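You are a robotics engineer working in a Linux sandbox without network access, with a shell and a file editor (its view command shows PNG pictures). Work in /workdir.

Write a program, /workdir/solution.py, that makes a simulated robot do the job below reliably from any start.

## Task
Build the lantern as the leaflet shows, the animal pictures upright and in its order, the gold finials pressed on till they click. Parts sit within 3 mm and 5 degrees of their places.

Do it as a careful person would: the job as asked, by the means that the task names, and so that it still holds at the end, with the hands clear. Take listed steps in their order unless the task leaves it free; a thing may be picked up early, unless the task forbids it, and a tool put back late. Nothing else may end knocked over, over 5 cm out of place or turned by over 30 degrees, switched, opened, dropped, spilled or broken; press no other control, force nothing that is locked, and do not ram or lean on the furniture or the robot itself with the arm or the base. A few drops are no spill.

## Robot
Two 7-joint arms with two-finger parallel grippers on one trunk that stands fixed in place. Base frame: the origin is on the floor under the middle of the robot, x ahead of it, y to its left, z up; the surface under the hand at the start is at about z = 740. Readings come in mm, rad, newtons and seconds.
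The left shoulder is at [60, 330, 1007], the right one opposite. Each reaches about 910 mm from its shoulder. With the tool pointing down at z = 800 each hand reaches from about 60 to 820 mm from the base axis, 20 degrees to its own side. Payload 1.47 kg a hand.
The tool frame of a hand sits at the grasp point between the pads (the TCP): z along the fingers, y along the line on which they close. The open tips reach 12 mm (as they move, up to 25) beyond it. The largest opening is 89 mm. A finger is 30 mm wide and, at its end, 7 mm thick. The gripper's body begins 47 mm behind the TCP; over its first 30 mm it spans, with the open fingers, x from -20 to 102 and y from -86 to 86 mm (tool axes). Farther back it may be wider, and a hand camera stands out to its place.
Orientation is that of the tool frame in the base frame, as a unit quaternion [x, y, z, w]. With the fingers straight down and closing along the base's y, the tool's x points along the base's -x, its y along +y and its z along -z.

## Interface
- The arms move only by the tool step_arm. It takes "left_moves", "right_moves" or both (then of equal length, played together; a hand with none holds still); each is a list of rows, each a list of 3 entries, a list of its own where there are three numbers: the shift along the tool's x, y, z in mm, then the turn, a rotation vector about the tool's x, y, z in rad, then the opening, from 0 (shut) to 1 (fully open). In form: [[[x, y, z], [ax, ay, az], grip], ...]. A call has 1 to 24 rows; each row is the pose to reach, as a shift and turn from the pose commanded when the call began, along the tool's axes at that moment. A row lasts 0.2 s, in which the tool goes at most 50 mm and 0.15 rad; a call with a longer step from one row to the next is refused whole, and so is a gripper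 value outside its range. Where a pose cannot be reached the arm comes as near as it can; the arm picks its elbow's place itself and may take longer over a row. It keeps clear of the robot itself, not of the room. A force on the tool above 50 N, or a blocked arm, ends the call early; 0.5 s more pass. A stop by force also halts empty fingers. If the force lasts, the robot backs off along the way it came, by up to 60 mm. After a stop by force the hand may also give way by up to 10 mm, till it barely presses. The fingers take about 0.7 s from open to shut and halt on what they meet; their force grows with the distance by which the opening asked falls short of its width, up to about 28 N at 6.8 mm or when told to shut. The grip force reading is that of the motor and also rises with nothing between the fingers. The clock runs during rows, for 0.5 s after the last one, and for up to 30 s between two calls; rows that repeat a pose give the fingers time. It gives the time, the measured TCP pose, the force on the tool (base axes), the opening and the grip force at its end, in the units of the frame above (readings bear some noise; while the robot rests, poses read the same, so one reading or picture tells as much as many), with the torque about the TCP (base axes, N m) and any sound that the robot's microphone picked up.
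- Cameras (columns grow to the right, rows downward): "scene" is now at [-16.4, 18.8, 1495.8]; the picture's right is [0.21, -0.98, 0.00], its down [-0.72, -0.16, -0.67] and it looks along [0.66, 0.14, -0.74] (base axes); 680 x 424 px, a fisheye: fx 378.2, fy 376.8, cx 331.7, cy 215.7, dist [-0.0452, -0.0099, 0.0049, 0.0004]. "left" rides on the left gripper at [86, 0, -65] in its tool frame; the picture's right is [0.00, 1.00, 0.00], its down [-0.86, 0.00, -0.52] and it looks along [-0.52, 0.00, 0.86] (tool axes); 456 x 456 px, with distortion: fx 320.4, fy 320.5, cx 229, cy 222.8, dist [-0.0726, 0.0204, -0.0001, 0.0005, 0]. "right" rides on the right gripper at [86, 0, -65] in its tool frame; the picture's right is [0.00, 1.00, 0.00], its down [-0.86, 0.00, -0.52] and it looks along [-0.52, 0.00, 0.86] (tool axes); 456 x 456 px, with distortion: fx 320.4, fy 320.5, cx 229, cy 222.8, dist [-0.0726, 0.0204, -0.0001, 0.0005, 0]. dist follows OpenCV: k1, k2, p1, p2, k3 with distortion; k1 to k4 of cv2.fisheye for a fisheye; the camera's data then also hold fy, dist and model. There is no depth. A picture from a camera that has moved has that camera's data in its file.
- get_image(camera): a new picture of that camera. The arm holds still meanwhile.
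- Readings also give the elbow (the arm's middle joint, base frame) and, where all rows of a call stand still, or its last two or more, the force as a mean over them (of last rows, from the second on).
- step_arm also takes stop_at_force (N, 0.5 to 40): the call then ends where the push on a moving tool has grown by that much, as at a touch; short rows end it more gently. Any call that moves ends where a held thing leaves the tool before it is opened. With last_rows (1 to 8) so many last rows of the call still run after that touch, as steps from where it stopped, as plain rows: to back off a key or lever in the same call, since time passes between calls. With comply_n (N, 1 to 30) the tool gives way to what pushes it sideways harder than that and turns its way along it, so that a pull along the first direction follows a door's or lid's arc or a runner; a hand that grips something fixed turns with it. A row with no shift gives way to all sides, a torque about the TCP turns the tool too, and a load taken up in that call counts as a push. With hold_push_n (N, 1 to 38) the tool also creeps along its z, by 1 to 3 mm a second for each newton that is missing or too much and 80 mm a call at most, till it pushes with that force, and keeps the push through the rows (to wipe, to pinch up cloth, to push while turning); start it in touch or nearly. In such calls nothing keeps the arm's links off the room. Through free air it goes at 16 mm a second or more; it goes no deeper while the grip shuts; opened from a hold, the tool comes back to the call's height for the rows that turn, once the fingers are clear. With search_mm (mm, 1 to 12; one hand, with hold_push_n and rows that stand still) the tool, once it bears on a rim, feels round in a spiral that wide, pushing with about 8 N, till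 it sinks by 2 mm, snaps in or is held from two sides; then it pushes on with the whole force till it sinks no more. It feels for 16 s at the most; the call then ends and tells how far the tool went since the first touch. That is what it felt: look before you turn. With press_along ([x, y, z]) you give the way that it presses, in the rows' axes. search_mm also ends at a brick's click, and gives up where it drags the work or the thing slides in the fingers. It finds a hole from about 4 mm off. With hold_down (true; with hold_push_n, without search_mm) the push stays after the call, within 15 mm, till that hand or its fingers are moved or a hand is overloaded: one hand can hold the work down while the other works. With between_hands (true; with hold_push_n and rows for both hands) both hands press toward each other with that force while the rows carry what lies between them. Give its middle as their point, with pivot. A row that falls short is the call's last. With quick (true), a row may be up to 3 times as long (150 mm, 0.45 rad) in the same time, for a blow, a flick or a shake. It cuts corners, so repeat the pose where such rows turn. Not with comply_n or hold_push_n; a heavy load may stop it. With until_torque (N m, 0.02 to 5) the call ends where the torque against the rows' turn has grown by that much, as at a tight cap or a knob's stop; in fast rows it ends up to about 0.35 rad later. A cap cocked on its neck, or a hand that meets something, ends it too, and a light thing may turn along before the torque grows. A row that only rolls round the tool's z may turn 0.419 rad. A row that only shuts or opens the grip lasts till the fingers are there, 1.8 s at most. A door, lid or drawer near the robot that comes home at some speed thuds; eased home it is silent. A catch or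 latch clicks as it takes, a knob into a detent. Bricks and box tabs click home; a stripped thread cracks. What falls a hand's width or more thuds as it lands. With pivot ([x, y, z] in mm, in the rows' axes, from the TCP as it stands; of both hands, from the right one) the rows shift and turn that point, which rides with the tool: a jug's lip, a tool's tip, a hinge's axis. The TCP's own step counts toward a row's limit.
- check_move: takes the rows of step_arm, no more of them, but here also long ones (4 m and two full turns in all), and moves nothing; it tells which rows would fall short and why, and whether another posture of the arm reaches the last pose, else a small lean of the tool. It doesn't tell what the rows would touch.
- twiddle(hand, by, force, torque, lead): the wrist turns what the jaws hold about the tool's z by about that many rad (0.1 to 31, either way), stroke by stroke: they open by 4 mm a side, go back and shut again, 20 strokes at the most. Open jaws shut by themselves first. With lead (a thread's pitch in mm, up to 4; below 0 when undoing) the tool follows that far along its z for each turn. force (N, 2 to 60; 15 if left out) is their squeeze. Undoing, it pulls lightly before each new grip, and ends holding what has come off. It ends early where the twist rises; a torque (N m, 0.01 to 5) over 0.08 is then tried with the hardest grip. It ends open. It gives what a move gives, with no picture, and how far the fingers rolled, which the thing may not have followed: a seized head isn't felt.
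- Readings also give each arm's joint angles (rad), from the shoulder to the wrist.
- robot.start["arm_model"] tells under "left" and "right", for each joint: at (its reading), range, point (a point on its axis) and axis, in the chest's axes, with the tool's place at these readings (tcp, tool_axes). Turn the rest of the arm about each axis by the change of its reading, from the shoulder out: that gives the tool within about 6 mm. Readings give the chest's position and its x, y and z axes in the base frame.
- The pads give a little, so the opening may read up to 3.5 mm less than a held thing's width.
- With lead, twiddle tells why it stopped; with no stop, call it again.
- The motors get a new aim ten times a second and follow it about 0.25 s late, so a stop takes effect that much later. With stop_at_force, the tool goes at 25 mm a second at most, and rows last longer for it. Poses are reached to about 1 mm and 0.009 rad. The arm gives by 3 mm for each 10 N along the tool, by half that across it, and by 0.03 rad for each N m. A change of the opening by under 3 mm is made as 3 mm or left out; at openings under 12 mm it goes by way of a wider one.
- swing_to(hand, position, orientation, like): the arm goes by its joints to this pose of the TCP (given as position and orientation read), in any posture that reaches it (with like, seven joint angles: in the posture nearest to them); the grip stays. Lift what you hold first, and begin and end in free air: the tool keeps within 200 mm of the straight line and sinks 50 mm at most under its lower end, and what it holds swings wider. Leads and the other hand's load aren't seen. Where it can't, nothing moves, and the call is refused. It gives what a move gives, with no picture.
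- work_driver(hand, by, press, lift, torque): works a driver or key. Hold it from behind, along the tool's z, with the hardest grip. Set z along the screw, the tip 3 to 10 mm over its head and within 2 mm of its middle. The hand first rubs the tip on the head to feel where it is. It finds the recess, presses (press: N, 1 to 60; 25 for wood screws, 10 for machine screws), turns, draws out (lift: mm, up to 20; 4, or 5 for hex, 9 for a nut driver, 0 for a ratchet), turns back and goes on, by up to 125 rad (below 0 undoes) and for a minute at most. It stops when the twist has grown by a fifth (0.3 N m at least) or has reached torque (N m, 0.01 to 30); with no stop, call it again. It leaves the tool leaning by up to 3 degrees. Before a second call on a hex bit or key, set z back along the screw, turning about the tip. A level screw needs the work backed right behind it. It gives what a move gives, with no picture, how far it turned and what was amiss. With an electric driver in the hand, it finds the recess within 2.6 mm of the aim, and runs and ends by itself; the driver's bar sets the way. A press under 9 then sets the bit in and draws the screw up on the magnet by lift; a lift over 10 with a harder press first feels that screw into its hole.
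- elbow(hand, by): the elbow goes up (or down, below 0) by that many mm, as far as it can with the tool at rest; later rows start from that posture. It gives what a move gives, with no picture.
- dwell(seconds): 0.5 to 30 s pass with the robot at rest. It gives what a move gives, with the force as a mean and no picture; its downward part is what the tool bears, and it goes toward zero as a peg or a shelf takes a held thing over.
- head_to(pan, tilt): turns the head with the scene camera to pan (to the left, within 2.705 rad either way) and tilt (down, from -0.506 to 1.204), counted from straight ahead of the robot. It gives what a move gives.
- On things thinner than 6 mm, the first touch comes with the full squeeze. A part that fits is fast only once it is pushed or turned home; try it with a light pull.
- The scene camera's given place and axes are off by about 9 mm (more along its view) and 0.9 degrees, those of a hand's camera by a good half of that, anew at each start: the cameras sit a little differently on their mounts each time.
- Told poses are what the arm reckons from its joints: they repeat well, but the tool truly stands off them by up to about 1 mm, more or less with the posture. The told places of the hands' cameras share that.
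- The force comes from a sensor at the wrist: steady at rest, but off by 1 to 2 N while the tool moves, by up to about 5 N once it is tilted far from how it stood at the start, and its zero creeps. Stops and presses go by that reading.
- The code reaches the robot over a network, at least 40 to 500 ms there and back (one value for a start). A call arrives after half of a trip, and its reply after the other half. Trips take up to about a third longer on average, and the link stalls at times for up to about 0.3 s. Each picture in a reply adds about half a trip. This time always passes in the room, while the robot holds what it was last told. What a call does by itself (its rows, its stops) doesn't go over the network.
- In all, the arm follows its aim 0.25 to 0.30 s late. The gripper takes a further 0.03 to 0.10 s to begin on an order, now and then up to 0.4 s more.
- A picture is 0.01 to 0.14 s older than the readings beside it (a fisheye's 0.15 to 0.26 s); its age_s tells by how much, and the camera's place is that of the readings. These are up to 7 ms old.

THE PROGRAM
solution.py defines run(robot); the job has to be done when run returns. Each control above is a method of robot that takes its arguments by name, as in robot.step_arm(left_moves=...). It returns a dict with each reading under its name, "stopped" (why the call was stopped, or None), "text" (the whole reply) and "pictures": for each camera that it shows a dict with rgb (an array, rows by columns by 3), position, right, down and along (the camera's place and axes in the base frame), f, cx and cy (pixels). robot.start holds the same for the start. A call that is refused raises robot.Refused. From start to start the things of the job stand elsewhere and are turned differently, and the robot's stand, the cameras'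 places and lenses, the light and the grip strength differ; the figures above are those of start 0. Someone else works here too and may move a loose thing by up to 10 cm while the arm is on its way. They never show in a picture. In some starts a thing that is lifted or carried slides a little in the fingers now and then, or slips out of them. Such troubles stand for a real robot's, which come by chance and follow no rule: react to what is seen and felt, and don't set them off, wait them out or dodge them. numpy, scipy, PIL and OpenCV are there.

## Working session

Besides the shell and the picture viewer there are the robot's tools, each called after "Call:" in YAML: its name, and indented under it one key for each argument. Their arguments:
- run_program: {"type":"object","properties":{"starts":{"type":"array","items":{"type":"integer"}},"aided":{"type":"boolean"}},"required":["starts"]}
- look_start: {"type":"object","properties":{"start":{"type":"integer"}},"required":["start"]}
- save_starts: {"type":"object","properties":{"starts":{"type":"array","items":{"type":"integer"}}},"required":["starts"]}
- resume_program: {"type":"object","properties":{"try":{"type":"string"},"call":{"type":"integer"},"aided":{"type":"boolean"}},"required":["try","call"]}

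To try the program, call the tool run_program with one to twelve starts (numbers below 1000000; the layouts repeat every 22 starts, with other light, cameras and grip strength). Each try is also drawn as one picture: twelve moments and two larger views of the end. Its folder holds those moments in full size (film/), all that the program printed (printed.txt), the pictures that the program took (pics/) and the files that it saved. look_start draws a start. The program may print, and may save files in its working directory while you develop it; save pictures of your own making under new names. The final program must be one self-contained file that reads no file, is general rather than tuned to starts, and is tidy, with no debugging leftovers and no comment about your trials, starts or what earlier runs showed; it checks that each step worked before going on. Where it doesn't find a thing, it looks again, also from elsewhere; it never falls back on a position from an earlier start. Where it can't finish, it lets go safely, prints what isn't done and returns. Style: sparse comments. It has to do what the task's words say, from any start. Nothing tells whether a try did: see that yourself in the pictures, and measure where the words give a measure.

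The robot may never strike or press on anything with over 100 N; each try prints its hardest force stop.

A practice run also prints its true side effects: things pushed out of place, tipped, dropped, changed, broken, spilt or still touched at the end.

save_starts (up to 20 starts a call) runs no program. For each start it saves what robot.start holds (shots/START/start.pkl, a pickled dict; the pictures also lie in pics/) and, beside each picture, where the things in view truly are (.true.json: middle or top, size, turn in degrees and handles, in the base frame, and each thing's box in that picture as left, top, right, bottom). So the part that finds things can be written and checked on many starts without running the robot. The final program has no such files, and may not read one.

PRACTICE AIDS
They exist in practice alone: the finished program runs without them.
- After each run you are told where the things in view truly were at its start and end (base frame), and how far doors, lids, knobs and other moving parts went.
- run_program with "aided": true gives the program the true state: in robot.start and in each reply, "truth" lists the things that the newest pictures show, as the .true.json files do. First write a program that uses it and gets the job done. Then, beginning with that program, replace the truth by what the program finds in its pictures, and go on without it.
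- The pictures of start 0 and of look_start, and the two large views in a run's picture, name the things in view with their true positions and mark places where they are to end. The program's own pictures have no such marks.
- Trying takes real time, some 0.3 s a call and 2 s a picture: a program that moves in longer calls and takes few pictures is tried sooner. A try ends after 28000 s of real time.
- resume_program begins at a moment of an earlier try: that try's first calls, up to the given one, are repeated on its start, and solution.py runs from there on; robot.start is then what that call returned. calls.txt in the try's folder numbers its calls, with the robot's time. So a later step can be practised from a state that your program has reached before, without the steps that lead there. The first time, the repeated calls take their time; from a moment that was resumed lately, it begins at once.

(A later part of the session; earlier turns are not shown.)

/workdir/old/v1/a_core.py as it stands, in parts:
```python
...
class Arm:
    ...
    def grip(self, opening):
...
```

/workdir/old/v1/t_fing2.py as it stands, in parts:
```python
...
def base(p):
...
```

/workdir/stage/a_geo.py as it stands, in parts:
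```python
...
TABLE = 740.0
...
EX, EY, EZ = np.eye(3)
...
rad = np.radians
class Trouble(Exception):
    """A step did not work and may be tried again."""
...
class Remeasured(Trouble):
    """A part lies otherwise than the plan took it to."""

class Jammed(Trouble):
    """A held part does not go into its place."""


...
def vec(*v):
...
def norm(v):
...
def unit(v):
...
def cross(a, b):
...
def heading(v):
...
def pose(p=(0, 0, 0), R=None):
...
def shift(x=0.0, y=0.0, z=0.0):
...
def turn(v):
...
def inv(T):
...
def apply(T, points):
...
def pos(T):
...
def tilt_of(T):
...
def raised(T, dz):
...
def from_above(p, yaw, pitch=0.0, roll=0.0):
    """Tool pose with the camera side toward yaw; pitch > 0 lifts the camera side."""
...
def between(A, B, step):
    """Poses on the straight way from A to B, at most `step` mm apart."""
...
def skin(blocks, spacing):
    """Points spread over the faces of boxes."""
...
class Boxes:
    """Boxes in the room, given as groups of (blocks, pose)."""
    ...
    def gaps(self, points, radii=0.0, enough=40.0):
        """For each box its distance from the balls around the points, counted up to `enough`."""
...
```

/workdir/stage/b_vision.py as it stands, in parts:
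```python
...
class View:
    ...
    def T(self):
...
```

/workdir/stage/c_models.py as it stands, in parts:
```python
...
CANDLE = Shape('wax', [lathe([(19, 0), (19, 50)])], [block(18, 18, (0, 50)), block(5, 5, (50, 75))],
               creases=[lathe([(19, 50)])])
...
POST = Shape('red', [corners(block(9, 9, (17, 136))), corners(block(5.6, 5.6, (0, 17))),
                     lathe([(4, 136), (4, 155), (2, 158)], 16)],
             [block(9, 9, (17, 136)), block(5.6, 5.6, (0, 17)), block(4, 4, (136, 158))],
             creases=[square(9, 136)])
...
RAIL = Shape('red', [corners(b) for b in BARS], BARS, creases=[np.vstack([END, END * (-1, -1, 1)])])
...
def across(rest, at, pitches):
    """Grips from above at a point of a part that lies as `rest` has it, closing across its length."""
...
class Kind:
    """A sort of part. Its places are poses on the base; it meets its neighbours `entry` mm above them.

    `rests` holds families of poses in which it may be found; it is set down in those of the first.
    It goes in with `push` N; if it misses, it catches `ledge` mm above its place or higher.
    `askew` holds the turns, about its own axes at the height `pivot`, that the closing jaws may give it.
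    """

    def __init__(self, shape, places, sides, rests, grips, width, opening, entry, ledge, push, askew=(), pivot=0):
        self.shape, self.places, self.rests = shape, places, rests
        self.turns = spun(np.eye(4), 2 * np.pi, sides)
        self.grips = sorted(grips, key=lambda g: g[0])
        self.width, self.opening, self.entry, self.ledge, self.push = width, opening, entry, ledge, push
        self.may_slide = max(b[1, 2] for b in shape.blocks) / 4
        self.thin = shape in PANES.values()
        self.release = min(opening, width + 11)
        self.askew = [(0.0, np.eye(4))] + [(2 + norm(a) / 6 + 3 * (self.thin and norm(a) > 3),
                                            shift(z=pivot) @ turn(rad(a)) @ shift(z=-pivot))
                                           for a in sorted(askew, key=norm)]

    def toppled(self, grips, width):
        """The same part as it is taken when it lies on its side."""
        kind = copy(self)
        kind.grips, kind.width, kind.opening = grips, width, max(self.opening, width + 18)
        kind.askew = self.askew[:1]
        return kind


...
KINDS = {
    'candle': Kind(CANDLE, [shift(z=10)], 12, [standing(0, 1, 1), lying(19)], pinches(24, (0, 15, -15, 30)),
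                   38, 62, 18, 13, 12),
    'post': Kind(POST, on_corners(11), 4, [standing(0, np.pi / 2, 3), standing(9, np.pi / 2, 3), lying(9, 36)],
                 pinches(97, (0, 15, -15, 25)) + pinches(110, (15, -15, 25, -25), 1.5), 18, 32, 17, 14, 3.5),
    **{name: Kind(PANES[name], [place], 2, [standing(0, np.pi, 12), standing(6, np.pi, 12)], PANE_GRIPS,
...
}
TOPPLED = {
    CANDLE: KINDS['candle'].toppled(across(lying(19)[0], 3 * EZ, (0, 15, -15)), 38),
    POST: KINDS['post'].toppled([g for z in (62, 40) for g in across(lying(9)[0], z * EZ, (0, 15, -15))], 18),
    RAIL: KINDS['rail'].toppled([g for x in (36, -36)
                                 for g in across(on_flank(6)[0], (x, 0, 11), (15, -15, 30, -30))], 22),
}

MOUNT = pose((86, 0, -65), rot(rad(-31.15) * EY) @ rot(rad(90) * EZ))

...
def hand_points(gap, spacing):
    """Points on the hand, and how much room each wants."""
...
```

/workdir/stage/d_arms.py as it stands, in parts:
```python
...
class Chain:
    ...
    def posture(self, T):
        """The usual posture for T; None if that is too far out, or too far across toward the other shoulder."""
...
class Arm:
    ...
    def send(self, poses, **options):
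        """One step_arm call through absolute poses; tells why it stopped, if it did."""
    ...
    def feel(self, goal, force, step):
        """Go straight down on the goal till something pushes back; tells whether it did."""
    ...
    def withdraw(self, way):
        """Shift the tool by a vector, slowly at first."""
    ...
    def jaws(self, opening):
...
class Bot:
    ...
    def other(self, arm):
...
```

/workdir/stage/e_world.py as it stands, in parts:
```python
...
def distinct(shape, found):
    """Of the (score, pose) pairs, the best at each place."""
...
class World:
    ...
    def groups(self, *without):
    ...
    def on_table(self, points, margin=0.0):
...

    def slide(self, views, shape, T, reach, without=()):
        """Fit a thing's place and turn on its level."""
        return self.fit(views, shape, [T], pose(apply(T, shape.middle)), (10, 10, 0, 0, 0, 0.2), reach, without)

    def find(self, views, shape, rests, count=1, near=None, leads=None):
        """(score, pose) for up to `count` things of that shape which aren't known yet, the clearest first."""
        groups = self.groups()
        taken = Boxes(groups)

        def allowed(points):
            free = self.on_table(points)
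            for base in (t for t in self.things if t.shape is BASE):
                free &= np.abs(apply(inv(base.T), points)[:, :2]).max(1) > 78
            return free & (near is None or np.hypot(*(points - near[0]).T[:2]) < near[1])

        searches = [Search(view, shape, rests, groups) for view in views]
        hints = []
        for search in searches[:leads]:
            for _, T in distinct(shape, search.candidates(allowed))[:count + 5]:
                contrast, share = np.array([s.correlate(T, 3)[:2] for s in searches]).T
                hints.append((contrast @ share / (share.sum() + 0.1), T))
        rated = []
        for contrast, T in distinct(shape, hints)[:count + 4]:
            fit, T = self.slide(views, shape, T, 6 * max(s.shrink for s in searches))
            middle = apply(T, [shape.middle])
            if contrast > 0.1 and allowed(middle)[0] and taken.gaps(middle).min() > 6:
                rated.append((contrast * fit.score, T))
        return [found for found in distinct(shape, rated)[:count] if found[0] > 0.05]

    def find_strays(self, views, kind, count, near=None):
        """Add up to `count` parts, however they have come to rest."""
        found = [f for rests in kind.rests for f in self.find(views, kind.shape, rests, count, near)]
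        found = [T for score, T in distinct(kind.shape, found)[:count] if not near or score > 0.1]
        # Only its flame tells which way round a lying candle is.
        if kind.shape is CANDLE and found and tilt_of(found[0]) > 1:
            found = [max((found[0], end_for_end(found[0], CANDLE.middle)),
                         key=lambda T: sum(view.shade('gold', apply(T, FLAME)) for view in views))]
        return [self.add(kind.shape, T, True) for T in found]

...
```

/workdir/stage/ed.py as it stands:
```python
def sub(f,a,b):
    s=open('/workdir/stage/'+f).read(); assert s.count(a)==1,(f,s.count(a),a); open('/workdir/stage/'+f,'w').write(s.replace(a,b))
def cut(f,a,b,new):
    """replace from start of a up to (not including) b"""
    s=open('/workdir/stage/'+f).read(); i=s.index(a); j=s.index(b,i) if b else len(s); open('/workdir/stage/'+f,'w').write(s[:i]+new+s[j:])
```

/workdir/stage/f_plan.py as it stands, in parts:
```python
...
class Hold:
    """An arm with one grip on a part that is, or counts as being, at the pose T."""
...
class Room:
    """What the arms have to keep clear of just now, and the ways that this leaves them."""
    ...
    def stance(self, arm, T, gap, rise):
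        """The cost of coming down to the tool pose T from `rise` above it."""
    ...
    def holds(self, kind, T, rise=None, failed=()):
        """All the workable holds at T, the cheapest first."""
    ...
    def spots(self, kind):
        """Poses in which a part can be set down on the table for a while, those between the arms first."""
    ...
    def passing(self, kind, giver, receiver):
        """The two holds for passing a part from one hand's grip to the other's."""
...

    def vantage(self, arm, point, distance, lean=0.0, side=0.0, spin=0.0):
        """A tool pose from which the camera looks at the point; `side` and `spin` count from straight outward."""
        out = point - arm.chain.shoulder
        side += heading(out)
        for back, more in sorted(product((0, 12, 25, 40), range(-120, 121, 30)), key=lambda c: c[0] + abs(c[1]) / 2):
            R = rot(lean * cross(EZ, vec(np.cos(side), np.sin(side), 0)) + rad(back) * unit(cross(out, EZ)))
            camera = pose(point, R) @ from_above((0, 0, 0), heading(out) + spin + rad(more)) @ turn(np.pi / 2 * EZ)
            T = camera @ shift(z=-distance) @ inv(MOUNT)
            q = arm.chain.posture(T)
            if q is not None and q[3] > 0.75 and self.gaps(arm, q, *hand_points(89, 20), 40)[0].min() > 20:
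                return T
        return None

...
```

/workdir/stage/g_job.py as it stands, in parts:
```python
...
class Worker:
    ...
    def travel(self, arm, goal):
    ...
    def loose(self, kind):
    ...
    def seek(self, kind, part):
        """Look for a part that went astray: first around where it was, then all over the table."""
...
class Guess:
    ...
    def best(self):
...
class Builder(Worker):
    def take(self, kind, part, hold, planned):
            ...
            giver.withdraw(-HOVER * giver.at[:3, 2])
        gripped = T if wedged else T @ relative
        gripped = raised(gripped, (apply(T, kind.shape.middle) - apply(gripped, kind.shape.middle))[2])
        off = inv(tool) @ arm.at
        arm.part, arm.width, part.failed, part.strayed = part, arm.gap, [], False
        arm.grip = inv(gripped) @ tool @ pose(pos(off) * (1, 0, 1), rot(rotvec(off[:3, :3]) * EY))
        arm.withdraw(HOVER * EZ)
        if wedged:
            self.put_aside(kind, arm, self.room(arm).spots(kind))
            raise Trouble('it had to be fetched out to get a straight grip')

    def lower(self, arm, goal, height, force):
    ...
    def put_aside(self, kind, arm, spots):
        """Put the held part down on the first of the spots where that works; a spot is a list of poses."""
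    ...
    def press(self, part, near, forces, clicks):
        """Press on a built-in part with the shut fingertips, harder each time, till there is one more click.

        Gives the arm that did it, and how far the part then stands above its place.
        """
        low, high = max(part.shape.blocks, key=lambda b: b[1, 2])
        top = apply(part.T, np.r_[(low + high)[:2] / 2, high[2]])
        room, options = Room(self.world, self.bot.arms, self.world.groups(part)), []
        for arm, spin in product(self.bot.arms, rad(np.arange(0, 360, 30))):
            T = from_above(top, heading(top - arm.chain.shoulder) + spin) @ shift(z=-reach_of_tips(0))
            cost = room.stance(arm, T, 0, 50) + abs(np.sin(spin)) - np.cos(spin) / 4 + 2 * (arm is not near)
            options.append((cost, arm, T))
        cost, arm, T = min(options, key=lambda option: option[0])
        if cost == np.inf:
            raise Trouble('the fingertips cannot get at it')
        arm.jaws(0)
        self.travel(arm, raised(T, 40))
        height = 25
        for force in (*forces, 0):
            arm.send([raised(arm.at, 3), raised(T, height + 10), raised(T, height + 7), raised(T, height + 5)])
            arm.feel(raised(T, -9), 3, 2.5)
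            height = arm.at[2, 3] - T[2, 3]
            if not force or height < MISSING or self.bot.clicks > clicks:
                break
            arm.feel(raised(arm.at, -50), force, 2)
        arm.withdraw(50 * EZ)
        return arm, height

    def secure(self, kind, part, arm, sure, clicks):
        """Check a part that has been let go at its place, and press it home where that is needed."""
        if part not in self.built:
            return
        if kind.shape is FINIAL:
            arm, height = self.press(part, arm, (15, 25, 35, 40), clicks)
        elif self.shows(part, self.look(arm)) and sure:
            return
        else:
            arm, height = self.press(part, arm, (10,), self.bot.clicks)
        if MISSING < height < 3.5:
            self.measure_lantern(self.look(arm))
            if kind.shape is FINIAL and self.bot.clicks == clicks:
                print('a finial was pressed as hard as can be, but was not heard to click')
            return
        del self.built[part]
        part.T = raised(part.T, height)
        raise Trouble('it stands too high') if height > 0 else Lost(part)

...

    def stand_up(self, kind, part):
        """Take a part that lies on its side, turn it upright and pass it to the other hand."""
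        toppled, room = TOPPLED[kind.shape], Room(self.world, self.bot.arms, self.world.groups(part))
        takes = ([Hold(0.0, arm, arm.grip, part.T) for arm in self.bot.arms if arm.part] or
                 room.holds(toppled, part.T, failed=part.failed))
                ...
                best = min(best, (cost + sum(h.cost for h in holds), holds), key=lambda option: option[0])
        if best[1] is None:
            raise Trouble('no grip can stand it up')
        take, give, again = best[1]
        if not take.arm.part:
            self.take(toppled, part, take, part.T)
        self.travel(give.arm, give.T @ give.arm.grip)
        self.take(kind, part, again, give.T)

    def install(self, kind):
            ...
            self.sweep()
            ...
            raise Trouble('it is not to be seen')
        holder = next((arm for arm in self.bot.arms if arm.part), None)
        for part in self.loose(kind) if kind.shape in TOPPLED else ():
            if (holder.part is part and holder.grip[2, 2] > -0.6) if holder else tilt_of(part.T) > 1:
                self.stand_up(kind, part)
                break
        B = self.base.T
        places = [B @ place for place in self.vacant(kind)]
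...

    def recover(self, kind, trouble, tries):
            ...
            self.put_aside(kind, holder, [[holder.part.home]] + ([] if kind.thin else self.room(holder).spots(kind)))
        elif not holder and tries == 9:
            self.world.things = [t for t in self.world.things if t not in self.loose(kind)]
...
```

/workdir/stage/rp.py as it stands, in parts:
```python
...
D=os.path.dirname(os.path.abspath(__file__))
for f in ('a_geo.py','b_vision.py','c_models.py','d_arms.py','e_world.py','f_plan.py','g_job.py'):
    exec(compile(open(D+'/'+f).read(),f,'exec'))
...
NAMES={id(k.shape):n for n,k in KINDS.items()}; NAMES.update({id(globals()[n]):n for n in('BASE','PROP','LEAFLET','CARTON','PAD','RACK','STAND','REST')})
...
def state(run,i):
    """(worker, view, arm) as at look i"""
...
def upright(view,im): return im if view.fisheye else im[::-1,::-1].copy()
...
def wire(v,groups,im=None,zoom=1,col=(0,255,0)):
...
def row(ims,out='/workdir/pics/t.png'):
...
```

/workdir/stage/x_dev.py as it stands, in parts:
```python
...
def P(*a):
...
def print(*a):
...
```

View /workdir/pics/t.png

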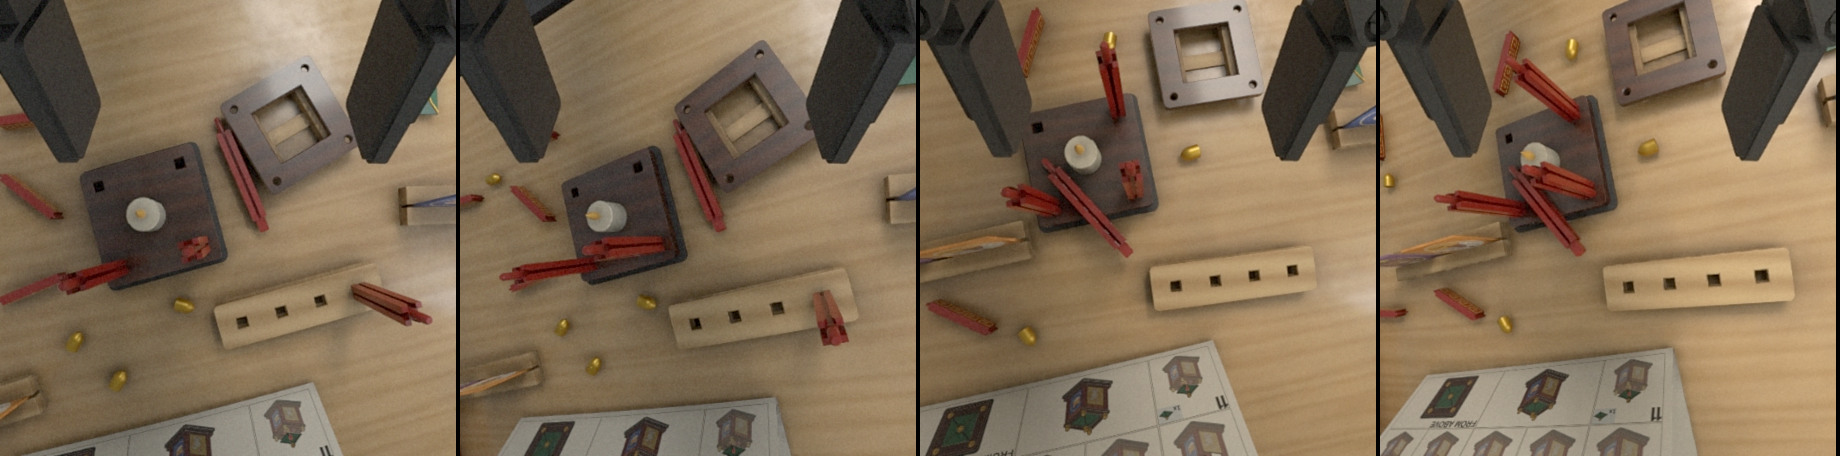

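```bash
cd /workdir/stage && cat > e1.py <<'EOF'
from ed import *
sub('c_models.py','''    def toppled(self, grips, width):
        """The same part as it is taken when it lies on its side."""
        kind = copy(self)
        kind.grips, kind.width, kind.opening = grips, width, max(self.opening, width + 18)
        kind.askew = self.askew[:1]
        return kind
''','''    def toppled(self, width, spots, pitches):
        """The same part as it is taken, at (cost, point) spots, when it lies on its side."""
        kind = copy(self)
        kind.grips = [(cost + more, grip) for more, at in spots for cost, grip in across(self.rests[-1][0], at, pitches)]
        kind.width, kind.opening, kind.release = width, max(self.opening, width + 14), width + 11
        kind.askew, kind.rests = self.askew[:1], self.rests[-1:]
        return kind
''')
cut('c_models.py','TOPPLED = {','MOUNT =','''TOPPLED = {
    CANDLE: KINDS['candle'].toppled(38, [(0, 3 * EZ), (4, 25 * EZ)], (0, 15, -15, 30)),
    POST: KINDS['post'].toppled(18, [(abs(z - 55) / 15, z * EZ) for z in (62, 40, 25, 85, 105, 127)],
                                (0, 15, -15, 30, -30)),
    RAIL: KINDS['rail'].toppled(22, [(3 * (not x), (x, 0, 11)) for x in (36, -36, 0)], (15, -15, 30, -30)),
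}

''')
sub('c_models.py','''    `rests` holds families of poses in which it may be found; it is set down in those of the first.
''','''    `rests` holds families of poses in which it may be found; it is set down in those of the first, and topples
    into those of the last.
''')
sub('g_job.py','''        if best[1] is None:
            raise Trouble('no grip can stand it up')
        take, give, again = best[1]
        if not take.arm.part:
            self.take(toppled, part, take, part.T)
        self.travel(give.arm, give.T @ give.arm.grip)
''','''        if not takes:
            raise Trouble('no grip reaches it')
        take, *passing = best[1] or takes[:1]
        if not take.arm.part:
            self.take(toppled, part, take, part.T)
        if not passing:
            self.fetch_out(toppled, take.arm)
        give, again = passing
        self.travel(give.arm, give.T @ give.arm.grip)
''')
sub('g_job.py','''            self.put_aside(kind, arm, self.room(arm).spots(kind))
            raise Trouble('it had to be fetched out to get a straight grip')
''','''            self.fetch_out(kind, arm)

    def fetch_out(self, kind, arm):
        self.put_aside(kind, arm, self.room(arm).spots(kind))
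        raise Remeasured('it had to be fetched out to get a better grip')
''')
EOF
PYTHONPATH=. python3 e1.py; cat > t41.py <<'EOF'
from rp import *
import time
w,v,a=state('052_start8803',31)
post=[p for p in w.loose(KINDS['post']) if tilt_of(p.T)>1][0]
for arm in w.bot.arms: arm.part=None
room=Room(w.world,w.bot.arms,w.world.groups(post))
t=time.time(); takes=room.holds(TOPPLED[POST],post.T)
print(time.time()-t,[(h.arm.name,round(h.cost,1),apply(h.grip,(0,0,15)).round().tolist()) for h in takes])
kind=KINDS['post']
for take in takes:
    c=[(cost+sum(h.cost for h in room.passing(kind,take,Hold(0.0,w.bot.other(take.arm),grip,None)))) for cost,grip in kind.grips]
    print(take.arm.name,take.grip[:3,2].round(2).tolist(),take.grip[:3,0].round(2).tolist(),np.array(c))
print(time.time()-t)
EOF
python3 t41.py
```

```text
1.454575777053833 []
1.4546117782592773
```

```bash
cd /workdir/stage && cat > t41.py <<'EOF'
from rp import *
import time
w,v,a=state('052_start8803',31)
post=[p for p in w.loose(KINDS['post']) if tilt_of(p.T)>1][0]
print(post.T, pos(w.base.T))
k=TOPPLED[POST]
for (cost,grip),S in product(k.grips,k.turns):
    tool=post.T@S@grip
    if tool[2,2]>-0.7: continue
    pts,rad_=hand_points(k.opening,6); P=apply(tool,pts)
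    g=[(round(float(Boxes([(t.shape.blocks,t.T)]).gaps(P,rad_,12).min()),1),NAMES[id(t.shape)]) for t in w.world.things if t is not post]
    print(round(cost,1),apply(grip,(0,0,15)).round(),tool[:3,2].round(2).tolist(),[x for x in g if x[0]<8],[arm.chain.posture(tool) is not None for arm in w.bot.arms], round((P[:,2]-rad_).min(),1))
EOF
python3 t41.py | head -70
```

```text
[[  0.   -0.1  -1.  596.2]
 [  0.    1.   -0.1 231.8]
 [  1.    0.    0.  749. ]
 [  0.    0.    0.    1. ]] [540.2  99.6 740. ]
0.5 [ 4.  0. 62.] [0.0, 0.0, -1.0] [(-6.3, 'frame')] [True, False] 742.7
0.5 [ 4.  0. 62.] [0.0, 0.0, -1.0] [(-6.3, 'frame')] [True, False] 742.7
1.7 [ 7.  0. 62.] [0.26, 0.04, -0.97] [(-6.7, 'frame')] [True, True] 743.0
1.7 [ 7.  0. 62.] [-0.26, -0.04, -0.97] [(-6.7, 'frame')] [True, False] 743.0
2.7 [ 7.  0. 62.] [-0.26, -0.04, -0.97] [(-6.7, 'frame')] [True, False] 743.0
2.7 [ 7.  0. 62.] [0.26, 0.04, -0.97] [(-6.7, 'frame')] [True, True] 743.0
3.0 [ 9.  0. 62.] [0.49, 0.07, -0.87] [(-6.9, 'frame')] [True, True] 742.8
3.0 [ 9.  0. 62.] [-0.49, -0.07, -0.87] [(4.4, 'post'), (-6.9, 'frame')] [True, False] 742.8
4.0 [ 9.  0. 62.] [-0.49, -0.07, -0.87] [(4.4, 'post'), (-6.9, 'frame')] [True, False] 742.8
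4.0 [ 9.  0. 62.] [0.49, 0.07, -0.87] [(-6.9, 'frame')] [True, True] 742.8
1.0 [ 4.  0. 40.] [0.0, 0.0, -1.0] [(6.8, 'post'), (-6.3, 'frame')] [True, False] 742.7
1.0 [ 4.  0. 40.] [0.0, 0.0, -1.0] [(6.8, 'post'), (-6.3, 'frame')] [True, False] 742.7
2.2 [ 7.  0. 40.] [0.26, 0.04, -0.97] [(-6.7, 'frame')] [True, True] 743.0
2.2 [ 7.  0. 40.] [-0.26, -0.04, -0.97] [(4.3, 'post'), (-6.5, 'frame')] [True, False] 743.0
3.2 [ 7.  0. 40.] [-0.26, -0.04, -0.97] [(4.3, 'post'), (-6.5, 'frame')] [True, False] 743.0
3.2 [ 7.  0. 40.] [0.26, 0.04, -0.97] [(-6.7, 'frame')] [True, True] 743.0
3.5 [ 9.  0. 40.] [0.49, 0.07, -0.87] [(-6.2, 'frame')] [False, True] 742.8
3.5 [ 9.  0. 40.] [-0.49, -0.07, -0.87] [(4.3, 'post'), (-6.9, 'frame')] [True, False] 742.8
4.5 [ 9.  0. 40.] [-0.49, -0.07, -0.87] [(2.6, 'RACK'), (4.3, 'post'), (-6.9, 'frame')] [True, False] 742.8
4.5 [ 9.  0. 40.] [0.49, 0.07, -0.87] [(-6.2, 'frame')] [False, True] 742.8
2.0 [ 4.  0. 25.] [0.0, 0.0, -1.0] [(4.7, 'post'), (-6.3, 'frame')] [True, False] 742.7
2.0 [ 4.  0. 25.] [0.0, 0.0, -1.0] [(4.7, 'post'), (-6.3, 'frame')] [True, False] 742.7
3.2 [ 7.  0. 25.] [0.26, 0.04, -0.97] [(5.3, 'post'), (-5.2, 'frame')] [True, True] 743.0
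3.2 [ 7.  0. 25.] [-0.26, -0.04, -0.97] [(4.3, 'post'), (-5.5, 'frame')] [True, False] 743.0
4.2 [ 7.  0. 25.] [-0.26, -0.04, -0.97] [(4.3, 'post'), (-5.5, 'frame')] [True, False] 743.0
4.2 [ 7.  0. 25.] [0.26, 0.04, -0.97] [(5.3, 'post'), (-5.2, 'frame')] [True, True] 743.0
4.5 [ 9.  0. 25.] [0.49, 0.07, -0.87] [(-6.2, 'frame')] [False, True] 742.8
4.5 [ 9.  0. 25.] [-0.49, -0.07, -0.87] [(6.0, 'post'), (-0.9, 'frame')] [True, False] 742.8
5.5 [ 9.  0. 25.] [-0.49, -0.07, -0.87] [(2.6, 'RACK'), (6.0, 'post'), (-0.9, 'frame')] [True, False] 742.8
5.5 [ 9.  0. 25.] [0.49, 0.07, -0.87] [(-6.2, 'frame')] [False, True] 742.8
2.0 [ 4.  0. 85.] [0.0, 0.0, -1.0] [(-6.3, 'frame'), (7.0, 'REST')] [True, True] 742.7
2.0 [ 4.  0. 85.] [0.0, 0.0, -1.0] [(-6.3, 'frame'), (7.0, 'REST')] [True, True] 742.7
3.2 [ 7.  0. 85.] [0.26, 0.04, -0.97] [(-6.7, 'frame'), (7.0, 'REST')] [True, True] 743.0
3.2 [ 7.  0. 85.] [-0.26, -0.04, -0.97] [(-6.7, 'frame')] [True, False] 743.0
4.2 [ 7.  0. 85.] [-0.26, -0.04, -0.97] [(-6.7, 'frame')] [True, False] 743.0
4.2 [ 7.  0. 85.] [0.26, 0.04, -0.97] [(-6.7, 'frame'), (7.0, 'REST')] [True, True] 743.0
4.5 [ 9.  0. 85.] [0.49, 0.07, -0.87] [(6.9, 'BASE'), (-6.9, 'frame'), (6.9, 'REST')] [True, True] 742.8
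4.5 [ 9.  0. 85.] [-0.49, -0.07, -0.87] [(-6.9, 'frame')] [True, False] 742.8
5.5 [ 9.  0. 85.] [-0.49, -0.07, -0.87] [(-6.9, 'frame')] [True, False] 742.8
5.5 [ 9.  0. 85.] [0.49, 0.07, -0.87] [(6.9, 'BASE'), (-6.9, 'frame'), (6.9, 'REST')] [True, True] 742.8
3.3 [  4.   0. 105.] [0.0, 0.0, -1.0] [(6.1, 'BASE'), (-6.3, 'frame'), (4.6, 'REST')] [True, True] 742.7
3.3 [  4.   0. 105.] [0.0, 0.0, -1.0] [(6.1, 'BASE'), (-6.3, 'frame'), (4.6, 'REST')] [True, True] 742.7
4.6 [  7.   0. 105.] [0.26, 0.04, -0.97] [(5.7, 'BASE'), (-6.7, 'frame'), (4.6, 'REST')] [True, True] 743.0
4.6 [  7.   0. 105.] [-0.26, -0.04, -0.97] [(-6.7, 'frame'), (6.5, 'REST')] [True, False] 743.0
5.6 [  7.   0. 105.] [-0.26, -0.04, -0.97] [(-6.7, 'frame'), (6.5, 'REST')] [True, False] 743.0
5.6 [  7.   0. 105.] [0.26, 0.04, -0.97] [(5.7, 'BASE'), (-6.7, 'frame'), (4.6, 'REST')] [True, True] 743.0
5.8 [  9.   0. 105.] [0.49, 0.07, -0.87] [(5.5, 'BASE'), (-6.9, 'frame'), (4.5, 'REST')] [True, True] 742.8
5.8 [  9.   0. 105.] [-0.49, -0.07, -0.87] [(-6.9, 'frame'), (7.1, 'REST')] [True, False] 742.8
6.8 [  9.   0. 105.] [-0.49, -0.07, -0.87] [(-6.9, 'frame'), (7.1, 'REST')] [True, False] 742.8
6.8 [  9.   0. 105.] [0.49, 0.07, -0.87] [(5.5, 'BASE'), (-6.9, 'frame'), (4.5, 'REST')] [True, True] 742.8
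4.8 [  4.   0. 127.] [0.0, 0.0, -1.0] [(3.6, 'BASE'), (-6.3, 'frame'), (2.0, 'REST')] [True, True] 742.7
4.8 [  4.   0. 127.] [0.0, 0.0, -1.0] [(3.6, 'BASE'), (-6.3, 'frame'), (2.0, 'REST')] [True, True] 742.7
6.0 [  7.   0. 127.] [0.26, 0.04, -0.97] [(3.0, 'BASE'), (-6.7, 'frame'), (2.0, 'REST')] [True, True] 743.0
6.0 [  7.   0. 127.] [-0.26, -0.04, -0.97] [(6.7, 'BASE'), (-6.7, 'frame'), (4.0, 'REST')] [True, False] 743.0
7.0 [  7.   0. 127.] [-0.26, -0.04, -0.97] [(6.7, 'BASE'), (-6.7, 'frame'), (4.0, 'REST')] [True, False] 743.0
7.0 [  7.   0. 127.] [0.26, 0.04, -0.97] [(3.0, 'BASE'), (-6.7, 'frame'), (2.0, 'REST')] [True, True] 743.0
7.3 [  9.   0. 127.] [0.49, 0.07, -0.87] [(2.3, 'BASE'), (-6.9, 'frame'), (1.8, 'REST')] [True, True] 742.8
7.3 [  9.   0. 127.] [-0.49, -0.07, -0.87] [(6.3, 'BASE'), (-6.9, 'frame'), (4.6, 'REST')] [True, False] 742.8
8.3 [  9.   0. 127.] [-0.49, -0.07, -0.87] [(6.3, 'BASE'), (-6.9, 'frame'), (4.6, 'REST')] [True, False] 742.8
8.3 [  9.   0. 127.] [0.49, 0.07, -0.87] [(2.3, 'BASE'), (-6.9, 'frame'), (1.8, 'REST')] [True, True] 742.8
```

```bash
cd /workdir/stage && cat exp6.py exp7.py; ls ../runs | sed -n '/^040/,/^050/p' | tr '\n' ' '; for r in 043 045 046 047 048 049 050; do echo == $r; tail -n 22 ../runs/${r}_*/log.txt | cut -c1-200 | grep -v "swing\|look" | tail -14; done
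```

```text
def lay(s, name, at, yaw):
    kind = KINDS[name]; part = s.loose(kind)[0]
    hold = Room(s.world, s.bot.arms, s.world.groups(part)).holds(kind, part.T)[0]; arm = hold.arm
    s.take(kind, part, hold, part.T)
    T = level((*at, TABLE + 2), yaw) @ turn(rad(35) * EX) @ shift(z=1)
    s.travel(arm, raised(T, 45) @ arm.grip); arm.feel(T @ arm.grip, 3, 3)
    arm.let_go(60); arm.withdraw(-70 * arm.at[:3, 2]); s.bot.call('dwell', seconds=1)
    part.T = level((*at, TABLE + 1.5), yaw) @ turn(rad(90) * EX)
    return arm, part

def _run(robot):
    s = Builder(robot); preset(s, 0)
    arm, part = lay(s, 'rabbit', (515, 670), rad(0))
    s.views_around(part.middle)
    P(part.T, [t for t in DEV['truth'] if 'rabbit' in t['name']]); print([t for t in DEV['truth'] if 'rabbit' in t['name']], DEV['n'])
def _run(robot):
    s, arm = begin(robot); t = tr(s, arm); print(brief(t))
    stand = [x for x in s.world.things if x.shape is STAND][0].T
    W = stand @ shift(-55, -25 * np.sign(stand[0, 1]), 0); W = level(pos(W), heading(stand[:3, 1] * np.sign(stand[0, 1])))
    gap, L = 20, 94; W = W @ shift(5)
    def tool(a, over, phi, out=0, dz=0):
        a = rad(a)
        return W @ shift(over - (L + out) * np.cos(a), 0, dz + (L + out) * np.sin(a)) @ turn(-rad(phi) * EY) @ from_above((0, 0, 0), rad(-90)) @ shift(0, -gap / 2, -reach_of_tips(gap))
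    arm.jaws(gap); h = 7 * np.sin(rad(10)); T = tool(0, -17, 10, 0, h)
    arm.move(raised(T, 40)); arm.feel(raised(T, -5), 3, 1.3); dz = arm.at[2, 3] - T[2, 3] + 0.2; print('dz', dz)
    arm.send([tool(0, o, 10, 0, dz + h) for o in (-17, -12, -9, -6, -3, 0, 2)])
    print('at wall', arm.force, brief(tr(s, arm)), brief(tr(s, arm, 'dog')))
    def at(a, out=0): return raised(tool(a, np.interp(a, (0, 2, 30, 60), (2, 5, 20, 30)), np.interp(a, (0, 20, 70, 100), (10, 10, 0, -12)), out + np.interp(a, (50, 75), (0, -1.5)), h * np.cos(rad(a))), dz - 0.2)
    st = arm.send([at(a) for a in (2, 8, 16, 25, 34, 43, 52, 61, 70, 78, 85, 90, 94, 98, 100)])
    t = tr(s, arm); print('on', st, arm.force, brief(t))
    for out in (3, 8):
        arm.send([at(100, out)] * 2, stop_at_force=25); print('out', out, arm.force, brief(tr(s, arm)))
040_start0 041_start0 042_start0 043_start0 044_start0 045_start0 046_start0 047_start0 048_start0 049_start0 050_start0 == 043
   11 step_ l 3  t22 [628.  685.8 894.3] F [-0.2  0.2 -0.4] g 27.5  
   12 step_ l 13 5 t25 [628.  685.9 830.7] F [ 0.1  0.2 -0.1] g 27.5  
   13 step_ l 1  t26 [627.8 685.8 831. ] F [-0.4  0.1  0. ] g 2.9  
   14 step_ l 8  t29 [627.5 685.4 905.7] F [-0.1 -0.1 -0.1] g 2.9  
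   17 step_ l 15 3 t36 [515.  620.7 812.5] F [-2.5 -0.2  0. ] g 2.9  
   18 step_ l 1  t38 [515.3 620.3 812.3] F [-2.3  0.   0. ] g 59.9  
   19 step_ l 8  t40 [515.  580.3 870. ] F [-2.8  0.  -0.2] g 59.9  
   21 step_ l 1  t43 [515.3 580.6 869.8] F [-2.5 -0.2  0. ] g 88.7  
[[  1.    0.    0.  515. ]
 [  0.    0.   -1.  670. ]
 [  0.    1.    0.  741.5]
 [  0.    0.    0.    1. ]] [{'name': 'rabbit pane', 'centre': [515.0, 634.0, 741.0], 'size': [94.0, 3.0, 96.0], 'yaw': 180.0, 'tilt': 90, 'foot_top_z': [740.0, 743.0]}]
!! [{'name': 'rabbit pane', 'centre': [515.0, 634.0, 741.0], 'size': [94.0, 3.0, 96.0], 'yaw': 180.0, 'tilt': 90, 'foot_top_z': [740.0, 743.0]}] 27
END real 47 calls 27
== 045
!! on 11.5 None [-0.1  0.3 -0.1] ([555.0, 667.0, 741.0], -168.0, 90, [740.0, 743.0])
   14 step_ l 14 25 t103 [514.1 657.7 819.6] F [-0.2  0.  -0.5] g 23.9  
!! on 39 None [-0.2  0.  -0.5] ([555.0, 667.0, 741.0], -168.0, 90, [740.0, 743.0])
   17 step_ l 15 25 t109 [547.7 664.6 836.9] F [-1.3 -0.5 -0.3] g 23.9  
!! on 69 None [-1.3 -0.5 -0.3] ([555.0, 667.0, 741.0], -168.0, 90, [740.0, 743.0])
   20 step_ l 10 25 t113 [564.8 668.2 837.2] F [-1.2 -0.6 -0.8] g 23.9  
!! on 80 None [-1.2 -0.6 -0.8] ([555.0, 667.0, 741.0], -168.0, 90, [740.0, 743.0])
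   23 step_ l 2 25 t116 [563.5 667.6 839.9] F [-0.9 -0.6 -0.7] g 23.9  
!! out 3 [-0.9 -0.6 -0.7] ([555.0, 667.0, 741.0], -168.0, 90, [740.0, 743.0])
   26 step_ l 2 25 t118 [563.4 667.7 842.9] F [-1.1 -0.5 -0.8] g 23.9  
!! out 6 [-1.1 -0.5 -0.8] ([555.0, 667.0, 741.0], -168.0, 90, [740.0, 743.0])
   29 step_ l 2 25 t121 [562.  667.3 846. ] F [-1.  -0.8 -0.9] g 23.9  
!! out 9 [-1.  -0.8 -0.9] ([555.0, 667.0, 741.0], -168.0, 90, [740.0, 743.0])
END real 37 calls 31
== 046
!! on 11.5 None [-0.4  0.3  0.2] ([561.0, 667.0, 741.0], -168.0, 90, [740.0, 743.0])
   16 step_ l 14 25 t105 [519.3 658.1 819. ] F [-0.6  0.1 -0.4] g 23.9  
!! on 39 None [-0.6  0.1 -0.4] ([561.0, 667.0, 741.0], -168.0, 90, [740.0, 743.0])
   19 step_ l 15 25 t110 [554.3 665.2 836.6] F [-0.7 -0.5 -0.6] g 23.9  
!! on 69 None [-0.7 -0.5 -0.6] ([561.0, 667.0, 741.0], -168.0, 90, [740.0, 743.0])
   22 step_ l 10 25 t115 [569.6 668.7 837.6] F [-1.2 -0.7 -0.5] g 23.9  
!! on 80 None [-1.2 -0.7 -0.5] ([561.0, 667.0, 741.0], -168.0, 90, [740.0, 743.0])
   25 step_ l 2 25 t117 [569.3 668.8 840.4] F [-1.4 -0.1 -0.9] g 23.9  
!! out 3 [-1.4 -0.1 -0.9] ([561.0, 667.0, 741.0], -168.0, 90, [740.0, 743.0])
   28 step_ l 2 25 t120 [569.1 668.  843.3] F [-0.8 -0.3 -0.9] g 23.9  
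!! out 6 [-0.8 -0.3 -0.9] ([561.0, 667.0, 741.0], -168.0, 90, [740.0, 743.0])
   31 step_ l 2 25 t123 [568.3 668.2 846.4] F [-0.5 -0.7 -0.9] g 23.9  
!! out 9 [-0.5 -0.7 -0.9] ([561.0, 667.0, 741.0], -168.0, 90, [740.0, 743.0])
END real 41 calls 33
== 047
  File "solution.py", line 1976, in run
    try: _run(Spy(robot))
         ~~~~^^^^^^^^^^^^
  File "solution.py", line 2022, in _run
    arm.send([at(100, out)] * 2, stop_at_force=25); print('out', out, arm.force, brief(tr(s, arm)))
    ~~~~~~~~^^^^^^^^^^^^^^^^^^^^^^^^^^^^^^^^^^^^^^
  File "solution.py", line 857, in send
    stopped = self.bot.call('step_arm', **{self.name + '_moves': rows}, **options)['stopped']
              ~~~~~~~~~~~~~^^^^^^^^^^^^^^^^^^^^^^^^^^^^^^^^^^^^^^^^^^^^^^^^^^^^^^^
  File "solution.py", line 926, in call
    raise Refusal('%s was refused: %s' % (name, refusal)) from None
<run_path>.Refusal: step_arm was refused: row 1 steps farther than a row can; nothing moved

END real 26 calls 16
== 048
!! ([547.0, 665.0, 741.0], -168.0, 90, [740.0, 743.0])
   4 step_ l 1  t80 [515.1 633.7 880. ] F [ 0.  -0.1  0. ] g 20.0  
   5 step_ l 12  t83 [499.4 654.7 807.4] F [-0.2  0.4  0. ] g 20.0  
   6 step_ l 24 3 t89 [499.6 654.9 776.4] F [-0.3  0.2 -0.1] g 20.0  
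   7 step_ l 11 3 t92 [499.6 655.2 767.8] F [0.  0.3 0. ] g 20.0 STOP 
!! dz 0.4277871543568608
   8 step_ l 7  t94 [517.6 657.3 768.1] F [-1.   0.3  0.2] g 20.0  
!! at wall [-1.   0.3  0.2] ([557.0, 667.0, 741.0], -168.0, 90, [740.0, 743.0]) ([648.0, 567.0, 794.0], -79.0, 3, [746.0, 842.0])
   13 step_ l 12 25 t100 [525.  660.2 785.9] F [-1.4  0.3 -0.2] g 20.3  
!! on 11.5 None [-0.9  0.3 -0.1] ([564.0, 669.0, 751.0], -170.0, 90, [740.0, 761.0])
   16 step_ l 14 25 t105 [550.3 664.7 826. ] F [-0.2 -0.1  0. ] g 20.0  
!! on 39 None [-0.2  0.1  0. ] ([563.0, 669.0, 741.0], -170.0, 90, [740.0, 743.0])
END real 30 calls 18
== 049
   4 step_ l 1  t80 [514.8 634.  880.3] F [-0.2  0.2  0. ] g 20.0  
   5 step_ l 12  t84 [500.2 654.3 807.5] F [-0.3 -0.1  0. ] g 20.0  
   6 step_ l 24 3 t89 [499.3 654.6 776.5] F [-0.4  0.2  0. ] g 20.0  
   7 step_ l 11 3 t92 [499.3 654.6 767.8] F [-0.2  0.2 -0.1] g 20.0 STOP 
!! dz 0.4277871543568608
   8 step_ l 7  t94 [517.5 658.3 768.2] F [-1.6  0.1  0.3] g 20.0  
!! at wall [-1.6  0.1  0.3] ([558.0, 667.0, 742.0], -169.0, 90, [740.0, 743.0]) ([648.0, 567.0, 794.0], -79.0, 3, [746.0, 842.0])
   13 step_ l 24 25 t105 [638.  683.3 855.2] F [0.  0.2 0.2] g 20.0  
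!! on None [0.2 0.2 0.5] ([568.0, 670.0, 741.0], -170.0, 90, [740.0, 743.0])
   16 step_ l 2 25 t108 [638.  682.6 858.3] F [0.2 0.1 0.1] g 20.0  
!! out 3 [0.2 0.1 0.1] ([568.0, 670.0, 741.0], -170.0, 90, [740.0, 743.0])
   19 step_ l 2 25 t110 [638.1 682.4 862.6] F [0.3 0.3 0.1] g 20.0  
!! out 8 [0.3 0.3 0.1] ([568.0, 670.0, 741.0], -170.0, 90, [740.0, 743.0])
END real 33 calls 21
== 050
   4 step_ l 1  t80 [515.2 634.1 880.2] F [-0.1 -0.1  0. ] g 20.0  
   5 step_ l 12  t83 [498.8 654.6 807.1] F [-0.2  0.4  0.1] g 20.0  
   6 step_ l 24 3 t89 [500.3 654.2 777.2] F [-0.5  0.1  0.2] g 20.0  
   7 step_ l 11 3 t92 [499.9 654.2 767.7] F [-0.3  0.   0.2] g 20.0 STOP 
!! dz 0.32778715435695177
   8 step_ l 7  t94 [517.7 658.2 767.8] F [-0.8  0.   0.2] g 20.0  
!! at wall [-0.8  0.   0.2] ([557.0, 667.0, 742.0], -169.0, 90, [740.0, 743.0]) ([648.0, 567.0, 794.0], -79.0, 3, [746.0, 842.0])
   13 step_ l 15  t100 [643.6 684.3 856.6] F [0.1 0.3 0.2] g 20.0  
!! on None [0.  0.3 0.3] ([579.0, 674.0, 741.0], -173.0, 90, [740.0, 743.0])
   16 step_ l 2 25 t103 [643.9 684.3 856.2] F [0.3 0.3 0. ] g 20.0  
!! out 3 [0.3 0.3 0. ] ([579.0, 674.0, 741.0], -173.0, 90, [740.0, 743.0])
   19 step_ l 2 25 t105 [644.7 684.6 860.9] F [0.1 0.3 0.1] g 20.0  
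!! out 8 [0.1 0.3 0.1] ([579.0, 674.0, 741.0], -173.0, 90, [740.0, 743.0])
END real 28 calls 21
```

```bash
cd /workdir/stage && cat > e1.py <<'EOF'
from ed import *
sub('a_geo.py','''class Jammed(Trouble):''','''class Unreachable(Trouble):
    """No grip gets at a part."""

    def __init__(self):
        super().__init__('no grip reaches it')


class Jammed(Trouble):''')
sub('f_plan.py',"raise Trouble('no grip reaches it')","raise Unreachable()")
sub('g_job.py',"raise Trouble('no grip reaches it')","raise Unreachable()")
sub('f_plan.py','''    def vantage(self, arm, point,''','''    def touch(self, point, leans=(0,), near=None):
        """The cost, arm and tool pose for setting the shut fingertips on a point, leaning outward if need be."""
        tips, options = hand_points(0, 6)[0], []
        for arm, lean, spin in product(self.arms, leans, rad(np.arange(0, 360, 30))):
            out = point - arm.chain.shoulder
            T = turn(rad(lean) * unit(cross(out, EZ))) @ from_above((0, 0, 0), heading(out) + spin)
            ends = apply(T, tips)
            T = shift(*(point - ends[ends[:, 2] < ends[:, 2].min() + 0.1].mean(0))) @ T
            cost = lean / 10 + abs(np.sin(spin)) - np.cos(spin) / 4 + 2 * (arm is not near)
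            options.append((cost + self.stance(arm, T, 0, 50), arm, T))
        return min(options, key=lambda option: option[0])

    def drag(self, kind, part):
        """The arm, tool pose and shift for sliding a low part, with the fingertips on it, to where a grip gets at it."""
        points = apply(part.T, skin(part.shape.blocks, 4))
        top = np.r_[apply(part.T, part.shape.blocks[0].mean(0))[:2], points[:, 2].max()]
        cost, arm, T = self.touch(top, (0, 20, 35, 50))
        if cost == np.inf or top[2] > TABLE + 55:
            return None
        tight, options = min(self.boxes.gaps(points).min(), 1) - 2, []
        for length, a in product((20, 50, 90), rad(np.arange(0, 360, 30))):
            way = length * apply(turn((heading(np.ptp(points, axis=0)) * 0 + a) * EZ), EX)
            steps = [way * s for s in np.linspace(0, 1, length // 8 + 1)[1:]]
            if (self.world.on_table(points + way, 30).all() and
                    all(self.boxes.gaps(points + step).min() > tight and
                        self.stance(arm, shift(*step) @ T, 0, 0) < np.inf for step in steps)):
                holds = self.holds(kind, shift(*way) @ part.T)
                far = norm((top + way - arm.chain.shoulder)[:2])
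                options.append((holds[0].cost + length / 30 if holds else 100 + abs(far - 500), way))
        return (arm, T, min(options, key=lambda option: option[0])[1]) if options else None

    def vantage(self, arm, point,''')
sub('f_plan.py','''        tight, options = min(self.boxes.gaps(points).min(), 1) - 2, []
        for length, a in product((20, 50, 90), rad(np.arange(0, 360, 30))):
            way = length * apply(turn((heading(np.ptp(points, axis=0)) * 0 + a) * EZ), EX)
''','''        tight, options = min(self.boxes.gaps(points).min(), 1) - 2, []
        along = heading(part.T[:3, 0 if abs(part.T[2, 0]) < 0.5 and part.shape is RAIL else 2])
        for length, a in product((20, 50, 90), along + rad(np.arange(0, 360, 30))):
            way = length * vec(np.cos(a), np.sin(a), 0)
''')
cut('g_job.py','''        room, options = Room(self.world, self.bot.arms, self.world.groups(part)), []
        for arm, spin in product(self.bot.arms, rad(np.arange(0, 360, 30))):''','''        if cost == np.inf:
            raise Trouble('the fingertips''','''        cost, arm, T = Room(self.world, self.bot.arms, self.world.groups(part)).touch(top, near=near)
''')
sub('g_job.py','''    def secure(self, kind, part, arm, sure, clicks):''','''    def drag(self, kind):
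        """Slide one of the loose parts to where it can be gripped."""
        for part in self.loose(kind):
            lies = TOPPLED[kind.shape] if self.is_toppled(part) else kind
            found = Room(self.world, self.bot.arms, self.world.groups(part)).drag(lies, part)
            if found:
                arm, T, way = found
                arm.jaws(0)
                self.travel(arm, raised(T, 40))
                arm.feel(raised(T, -9), 3, 2.5)
                start = raised(arm.at, -4)
                arm.send([start] + between(start, shift(*way) @ start, 5), stop_at_force=20)
                arm.withdraw(50 * EZ)
                part.T = shift(*way) @ part.T
                return self.seek(kind, part)

    def secure(self, kind, part, arm, sure, clicks):''')
sub('g_job.py','''        holder = next((arm for arm in self.bot.arms if arm.part), None)
        for part in self.loose(kind) if kind.shape in TOPPLED else ():
            if (holder.part is part and holder.grip[2, 2] > -0.6) if holder else tilt_of(part.T) > 1:
                self.stand_up(kind, part)
                break
''','''        for part in [arm.part for arm in self.bot.arms if arm.part] or self.loose(kind):
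            if self.is_toppled(part):
                self.stand_up(kind, part)
                break
''')
sub('g_job.py','''    def stand_up(self, kind, part):''','''    def is_toppled(self, part):
        """Whether the part lies on its side, or is held as it was taken from there."""
        grips = [arm.grip for arm in self.bot.arms if arm.part is part]
        return part.shape in TOPPLED and (grips[0][2, 2] > -0.6 if grips else tilt_of(part.T) > 1)

    def stand_up(self, kind, part):''')
sub('g_job.py','''        elif not holder and tries == 9:''','''        elif not holder and isinstance(trouble, Unreachable) and tries % 3 == 2:
            self.drag(kind)
        elif not holder and tries == 9:''')
# strays on other things
sub('e_world.py','''                free &= np.abs(apply(inv(base.T), points)[:, :2]).max(1) > 78
''','''                free &= (np.abs(apply(inv(base.T), points)[:, :2]).max(1) > 78) | aloft
''')
sub('e_world.py','''    def find(self, views, shape, rests, count=1, near=None, leads=None):
        """(score, pose) for up to `count` things of that shape which aren't known yet, the clearest first."""
''','''    def find(self, views, shape, rests, count=1, near=None, leads=None, aloft=False):
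        """(score, pose) for up to `count` things of that shape which aren't known yet, the clearest first.

        Things that are `aloft` lie on others, and so at any height and slope.
        """
''')
sub('e_world.py','''            fit, T = self.slide(views, shape, T, 6 * max(s.shrink for s in searches))
            middle = apply(T, [shape.middle])
            if contrast > 0.1 and allowed(middle)[0] and taken.gaps(middle).min() > 6:
                rated.append((contrast * fit.score, T))
''','''            sigma = (10, 10, 10, 0.15, 0.15, 0.2) if aloft else (10, 10, 0, 0, 0, 0.2)
            fit, T = self.fit(views, shape, [T], pose(apply(T, shape.middle)), sigma,
                              6 * max(s.shrink for s in searches))
            middle = apply(T, [shape.middle])
            borne = not aloft or self.bears(shape, T)
            if contrast > 0.1 and allowed(middle)[0] and taken.gaps(middle).min() > 6 - 3 * aloft and borne:
                rated.append((contrast * fit.score, T))
''')
cut('e_world.py','''    def slide(self''','''    def find(self''','''    def bears(self, shape, T):
        """Whether a thing at T would lie on one of the others, and not in it or in the table."""
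        points = apply(T, skin(shape.blocks, 4))
        return abs(Boxes(self.groups()).gaps(points).min()) < 6 and apply(T, shape.points)[:, 2].min() > TABLE - 4

''')
sub('e_world.py','''        found = [T for score, T in distinct(kind.shape, found)''','''        for lift in (14, 28) if not kind.thin else ():
            rests = [raised(T, lift) for T in kind.rests[-1]]
            found += [(0.8 * score, T) for score, T in self.find(views, kind.shape, rests, count, near, aloft=True)]
        found = [T for score, T in distinct(kind.shape, found)''')
EOF
PYTHONPATH=. python3 e1.py; grep -n "slide(" *.py | grep -v "^t\|^exp" ; cat > t42.py <<'EOF'
from rp import *
import time
def test(run,idx,name,near,drop=None):
    w,v,a=state(run,idx[-1]); views=[state(run,i)[1] for i in idx]; kind=KINDS[name]
    if drop: w.world.things=[t for t in w.world.things if not (t.shape is kind.shape and t not in w.built and norm(t.middle[:2]-drop)<30)]
    f=w.world.find
    def find(*a,**k):
        r=f(*a,**k); print('  ',k,[(round(s,2),apply(T,kind.shape.middle),round(np.degrees(tilt_of(T)))) for s,T in r]); return r
    w.world.find=find
    t=time.time(); p=w.world.find_strays(views,kind,1,(vec(*near,800),160)); print(run,[x.middle for x in p],time.time()-t)
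    return w,views,p
if __name__=='__main__':
    ims=[]
    for args in (('052_start8812',(32,33),'post',(640,250)),('052_start8803',(29,30),'post',(584,184))):
        w,views,p=test(*args)
        ims+=[upright(v,wire(v,[(x.shape.blocks,x.T) for x in p])) for v in views]
        for part in p:
            room=Room(w.world,w.bot.arms,w.world.groups(part)); t=time.time()
            print([(h.arm.name,round(h.cost,1),apply(h.grip,(0,0,15))[2].round()) for h in room.holds(TOPPLED[POST],part.T)][:6])
            d=room.drag(TOPPLED[POST],part); print(d and (d[0].name,pos(d[1]),d[1][:3,2],d[2]),time.time()-t)
    row(ims)
EOF
python3 t42.py
```

```text
e1.py:104:sub('e_world.py','''            fit, T = self.slide(views, shape, T, 6 * max(s.shrink for s in searches))
e1.py:116:cut('e_world.py','''    def slide(self''','''    def find(self''','''    def bears(self, shape, T):
   {} []
   {} []
   {} []
   {'aloft': True} [(np.float64(0.65), array([598.8, 139. , 774. ]), 91)]
   {'aloft': True} [(np.float64(0.49), array([599.5, 137. , 773. ]), 90)]
052_start8812 [array([598.8, 139. , 774. ])] 6.794003248214722
[('left', 2.2, np.float64(25.0)), ('left', 2.8, np.float64(25.0)), ('left', np.float64(3.6), np.float64(40.0)), ('left', np.float64(3.7), np.float64(25.0)), ('left', np.float64(4.1), np.float64(40.0)), ('left', np.float64(4.2), np.float64(25.0))]
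None 1.555126667022705
   {} []
   {} []
   {} [(np.float64(0.64), array([518. , 220.5, 749. ]), 90)]
   {'aloft': True} [(np.float64(0.57), array([516.9, 221.6, 754.6]), 89)]
   {'aloft': True} [(np.float64(0.39), array([517.3, 220.6, 761.4]), 86)]
052_start8803 [array([518. , 220.5, 749. ])] 6.682986497879028
[]
('left', array([520.5, 220.9, 783. ]), array([ 0.,  0., -1.]), array([49.5,  7.1,  0. ])) 19.67220640182495
```

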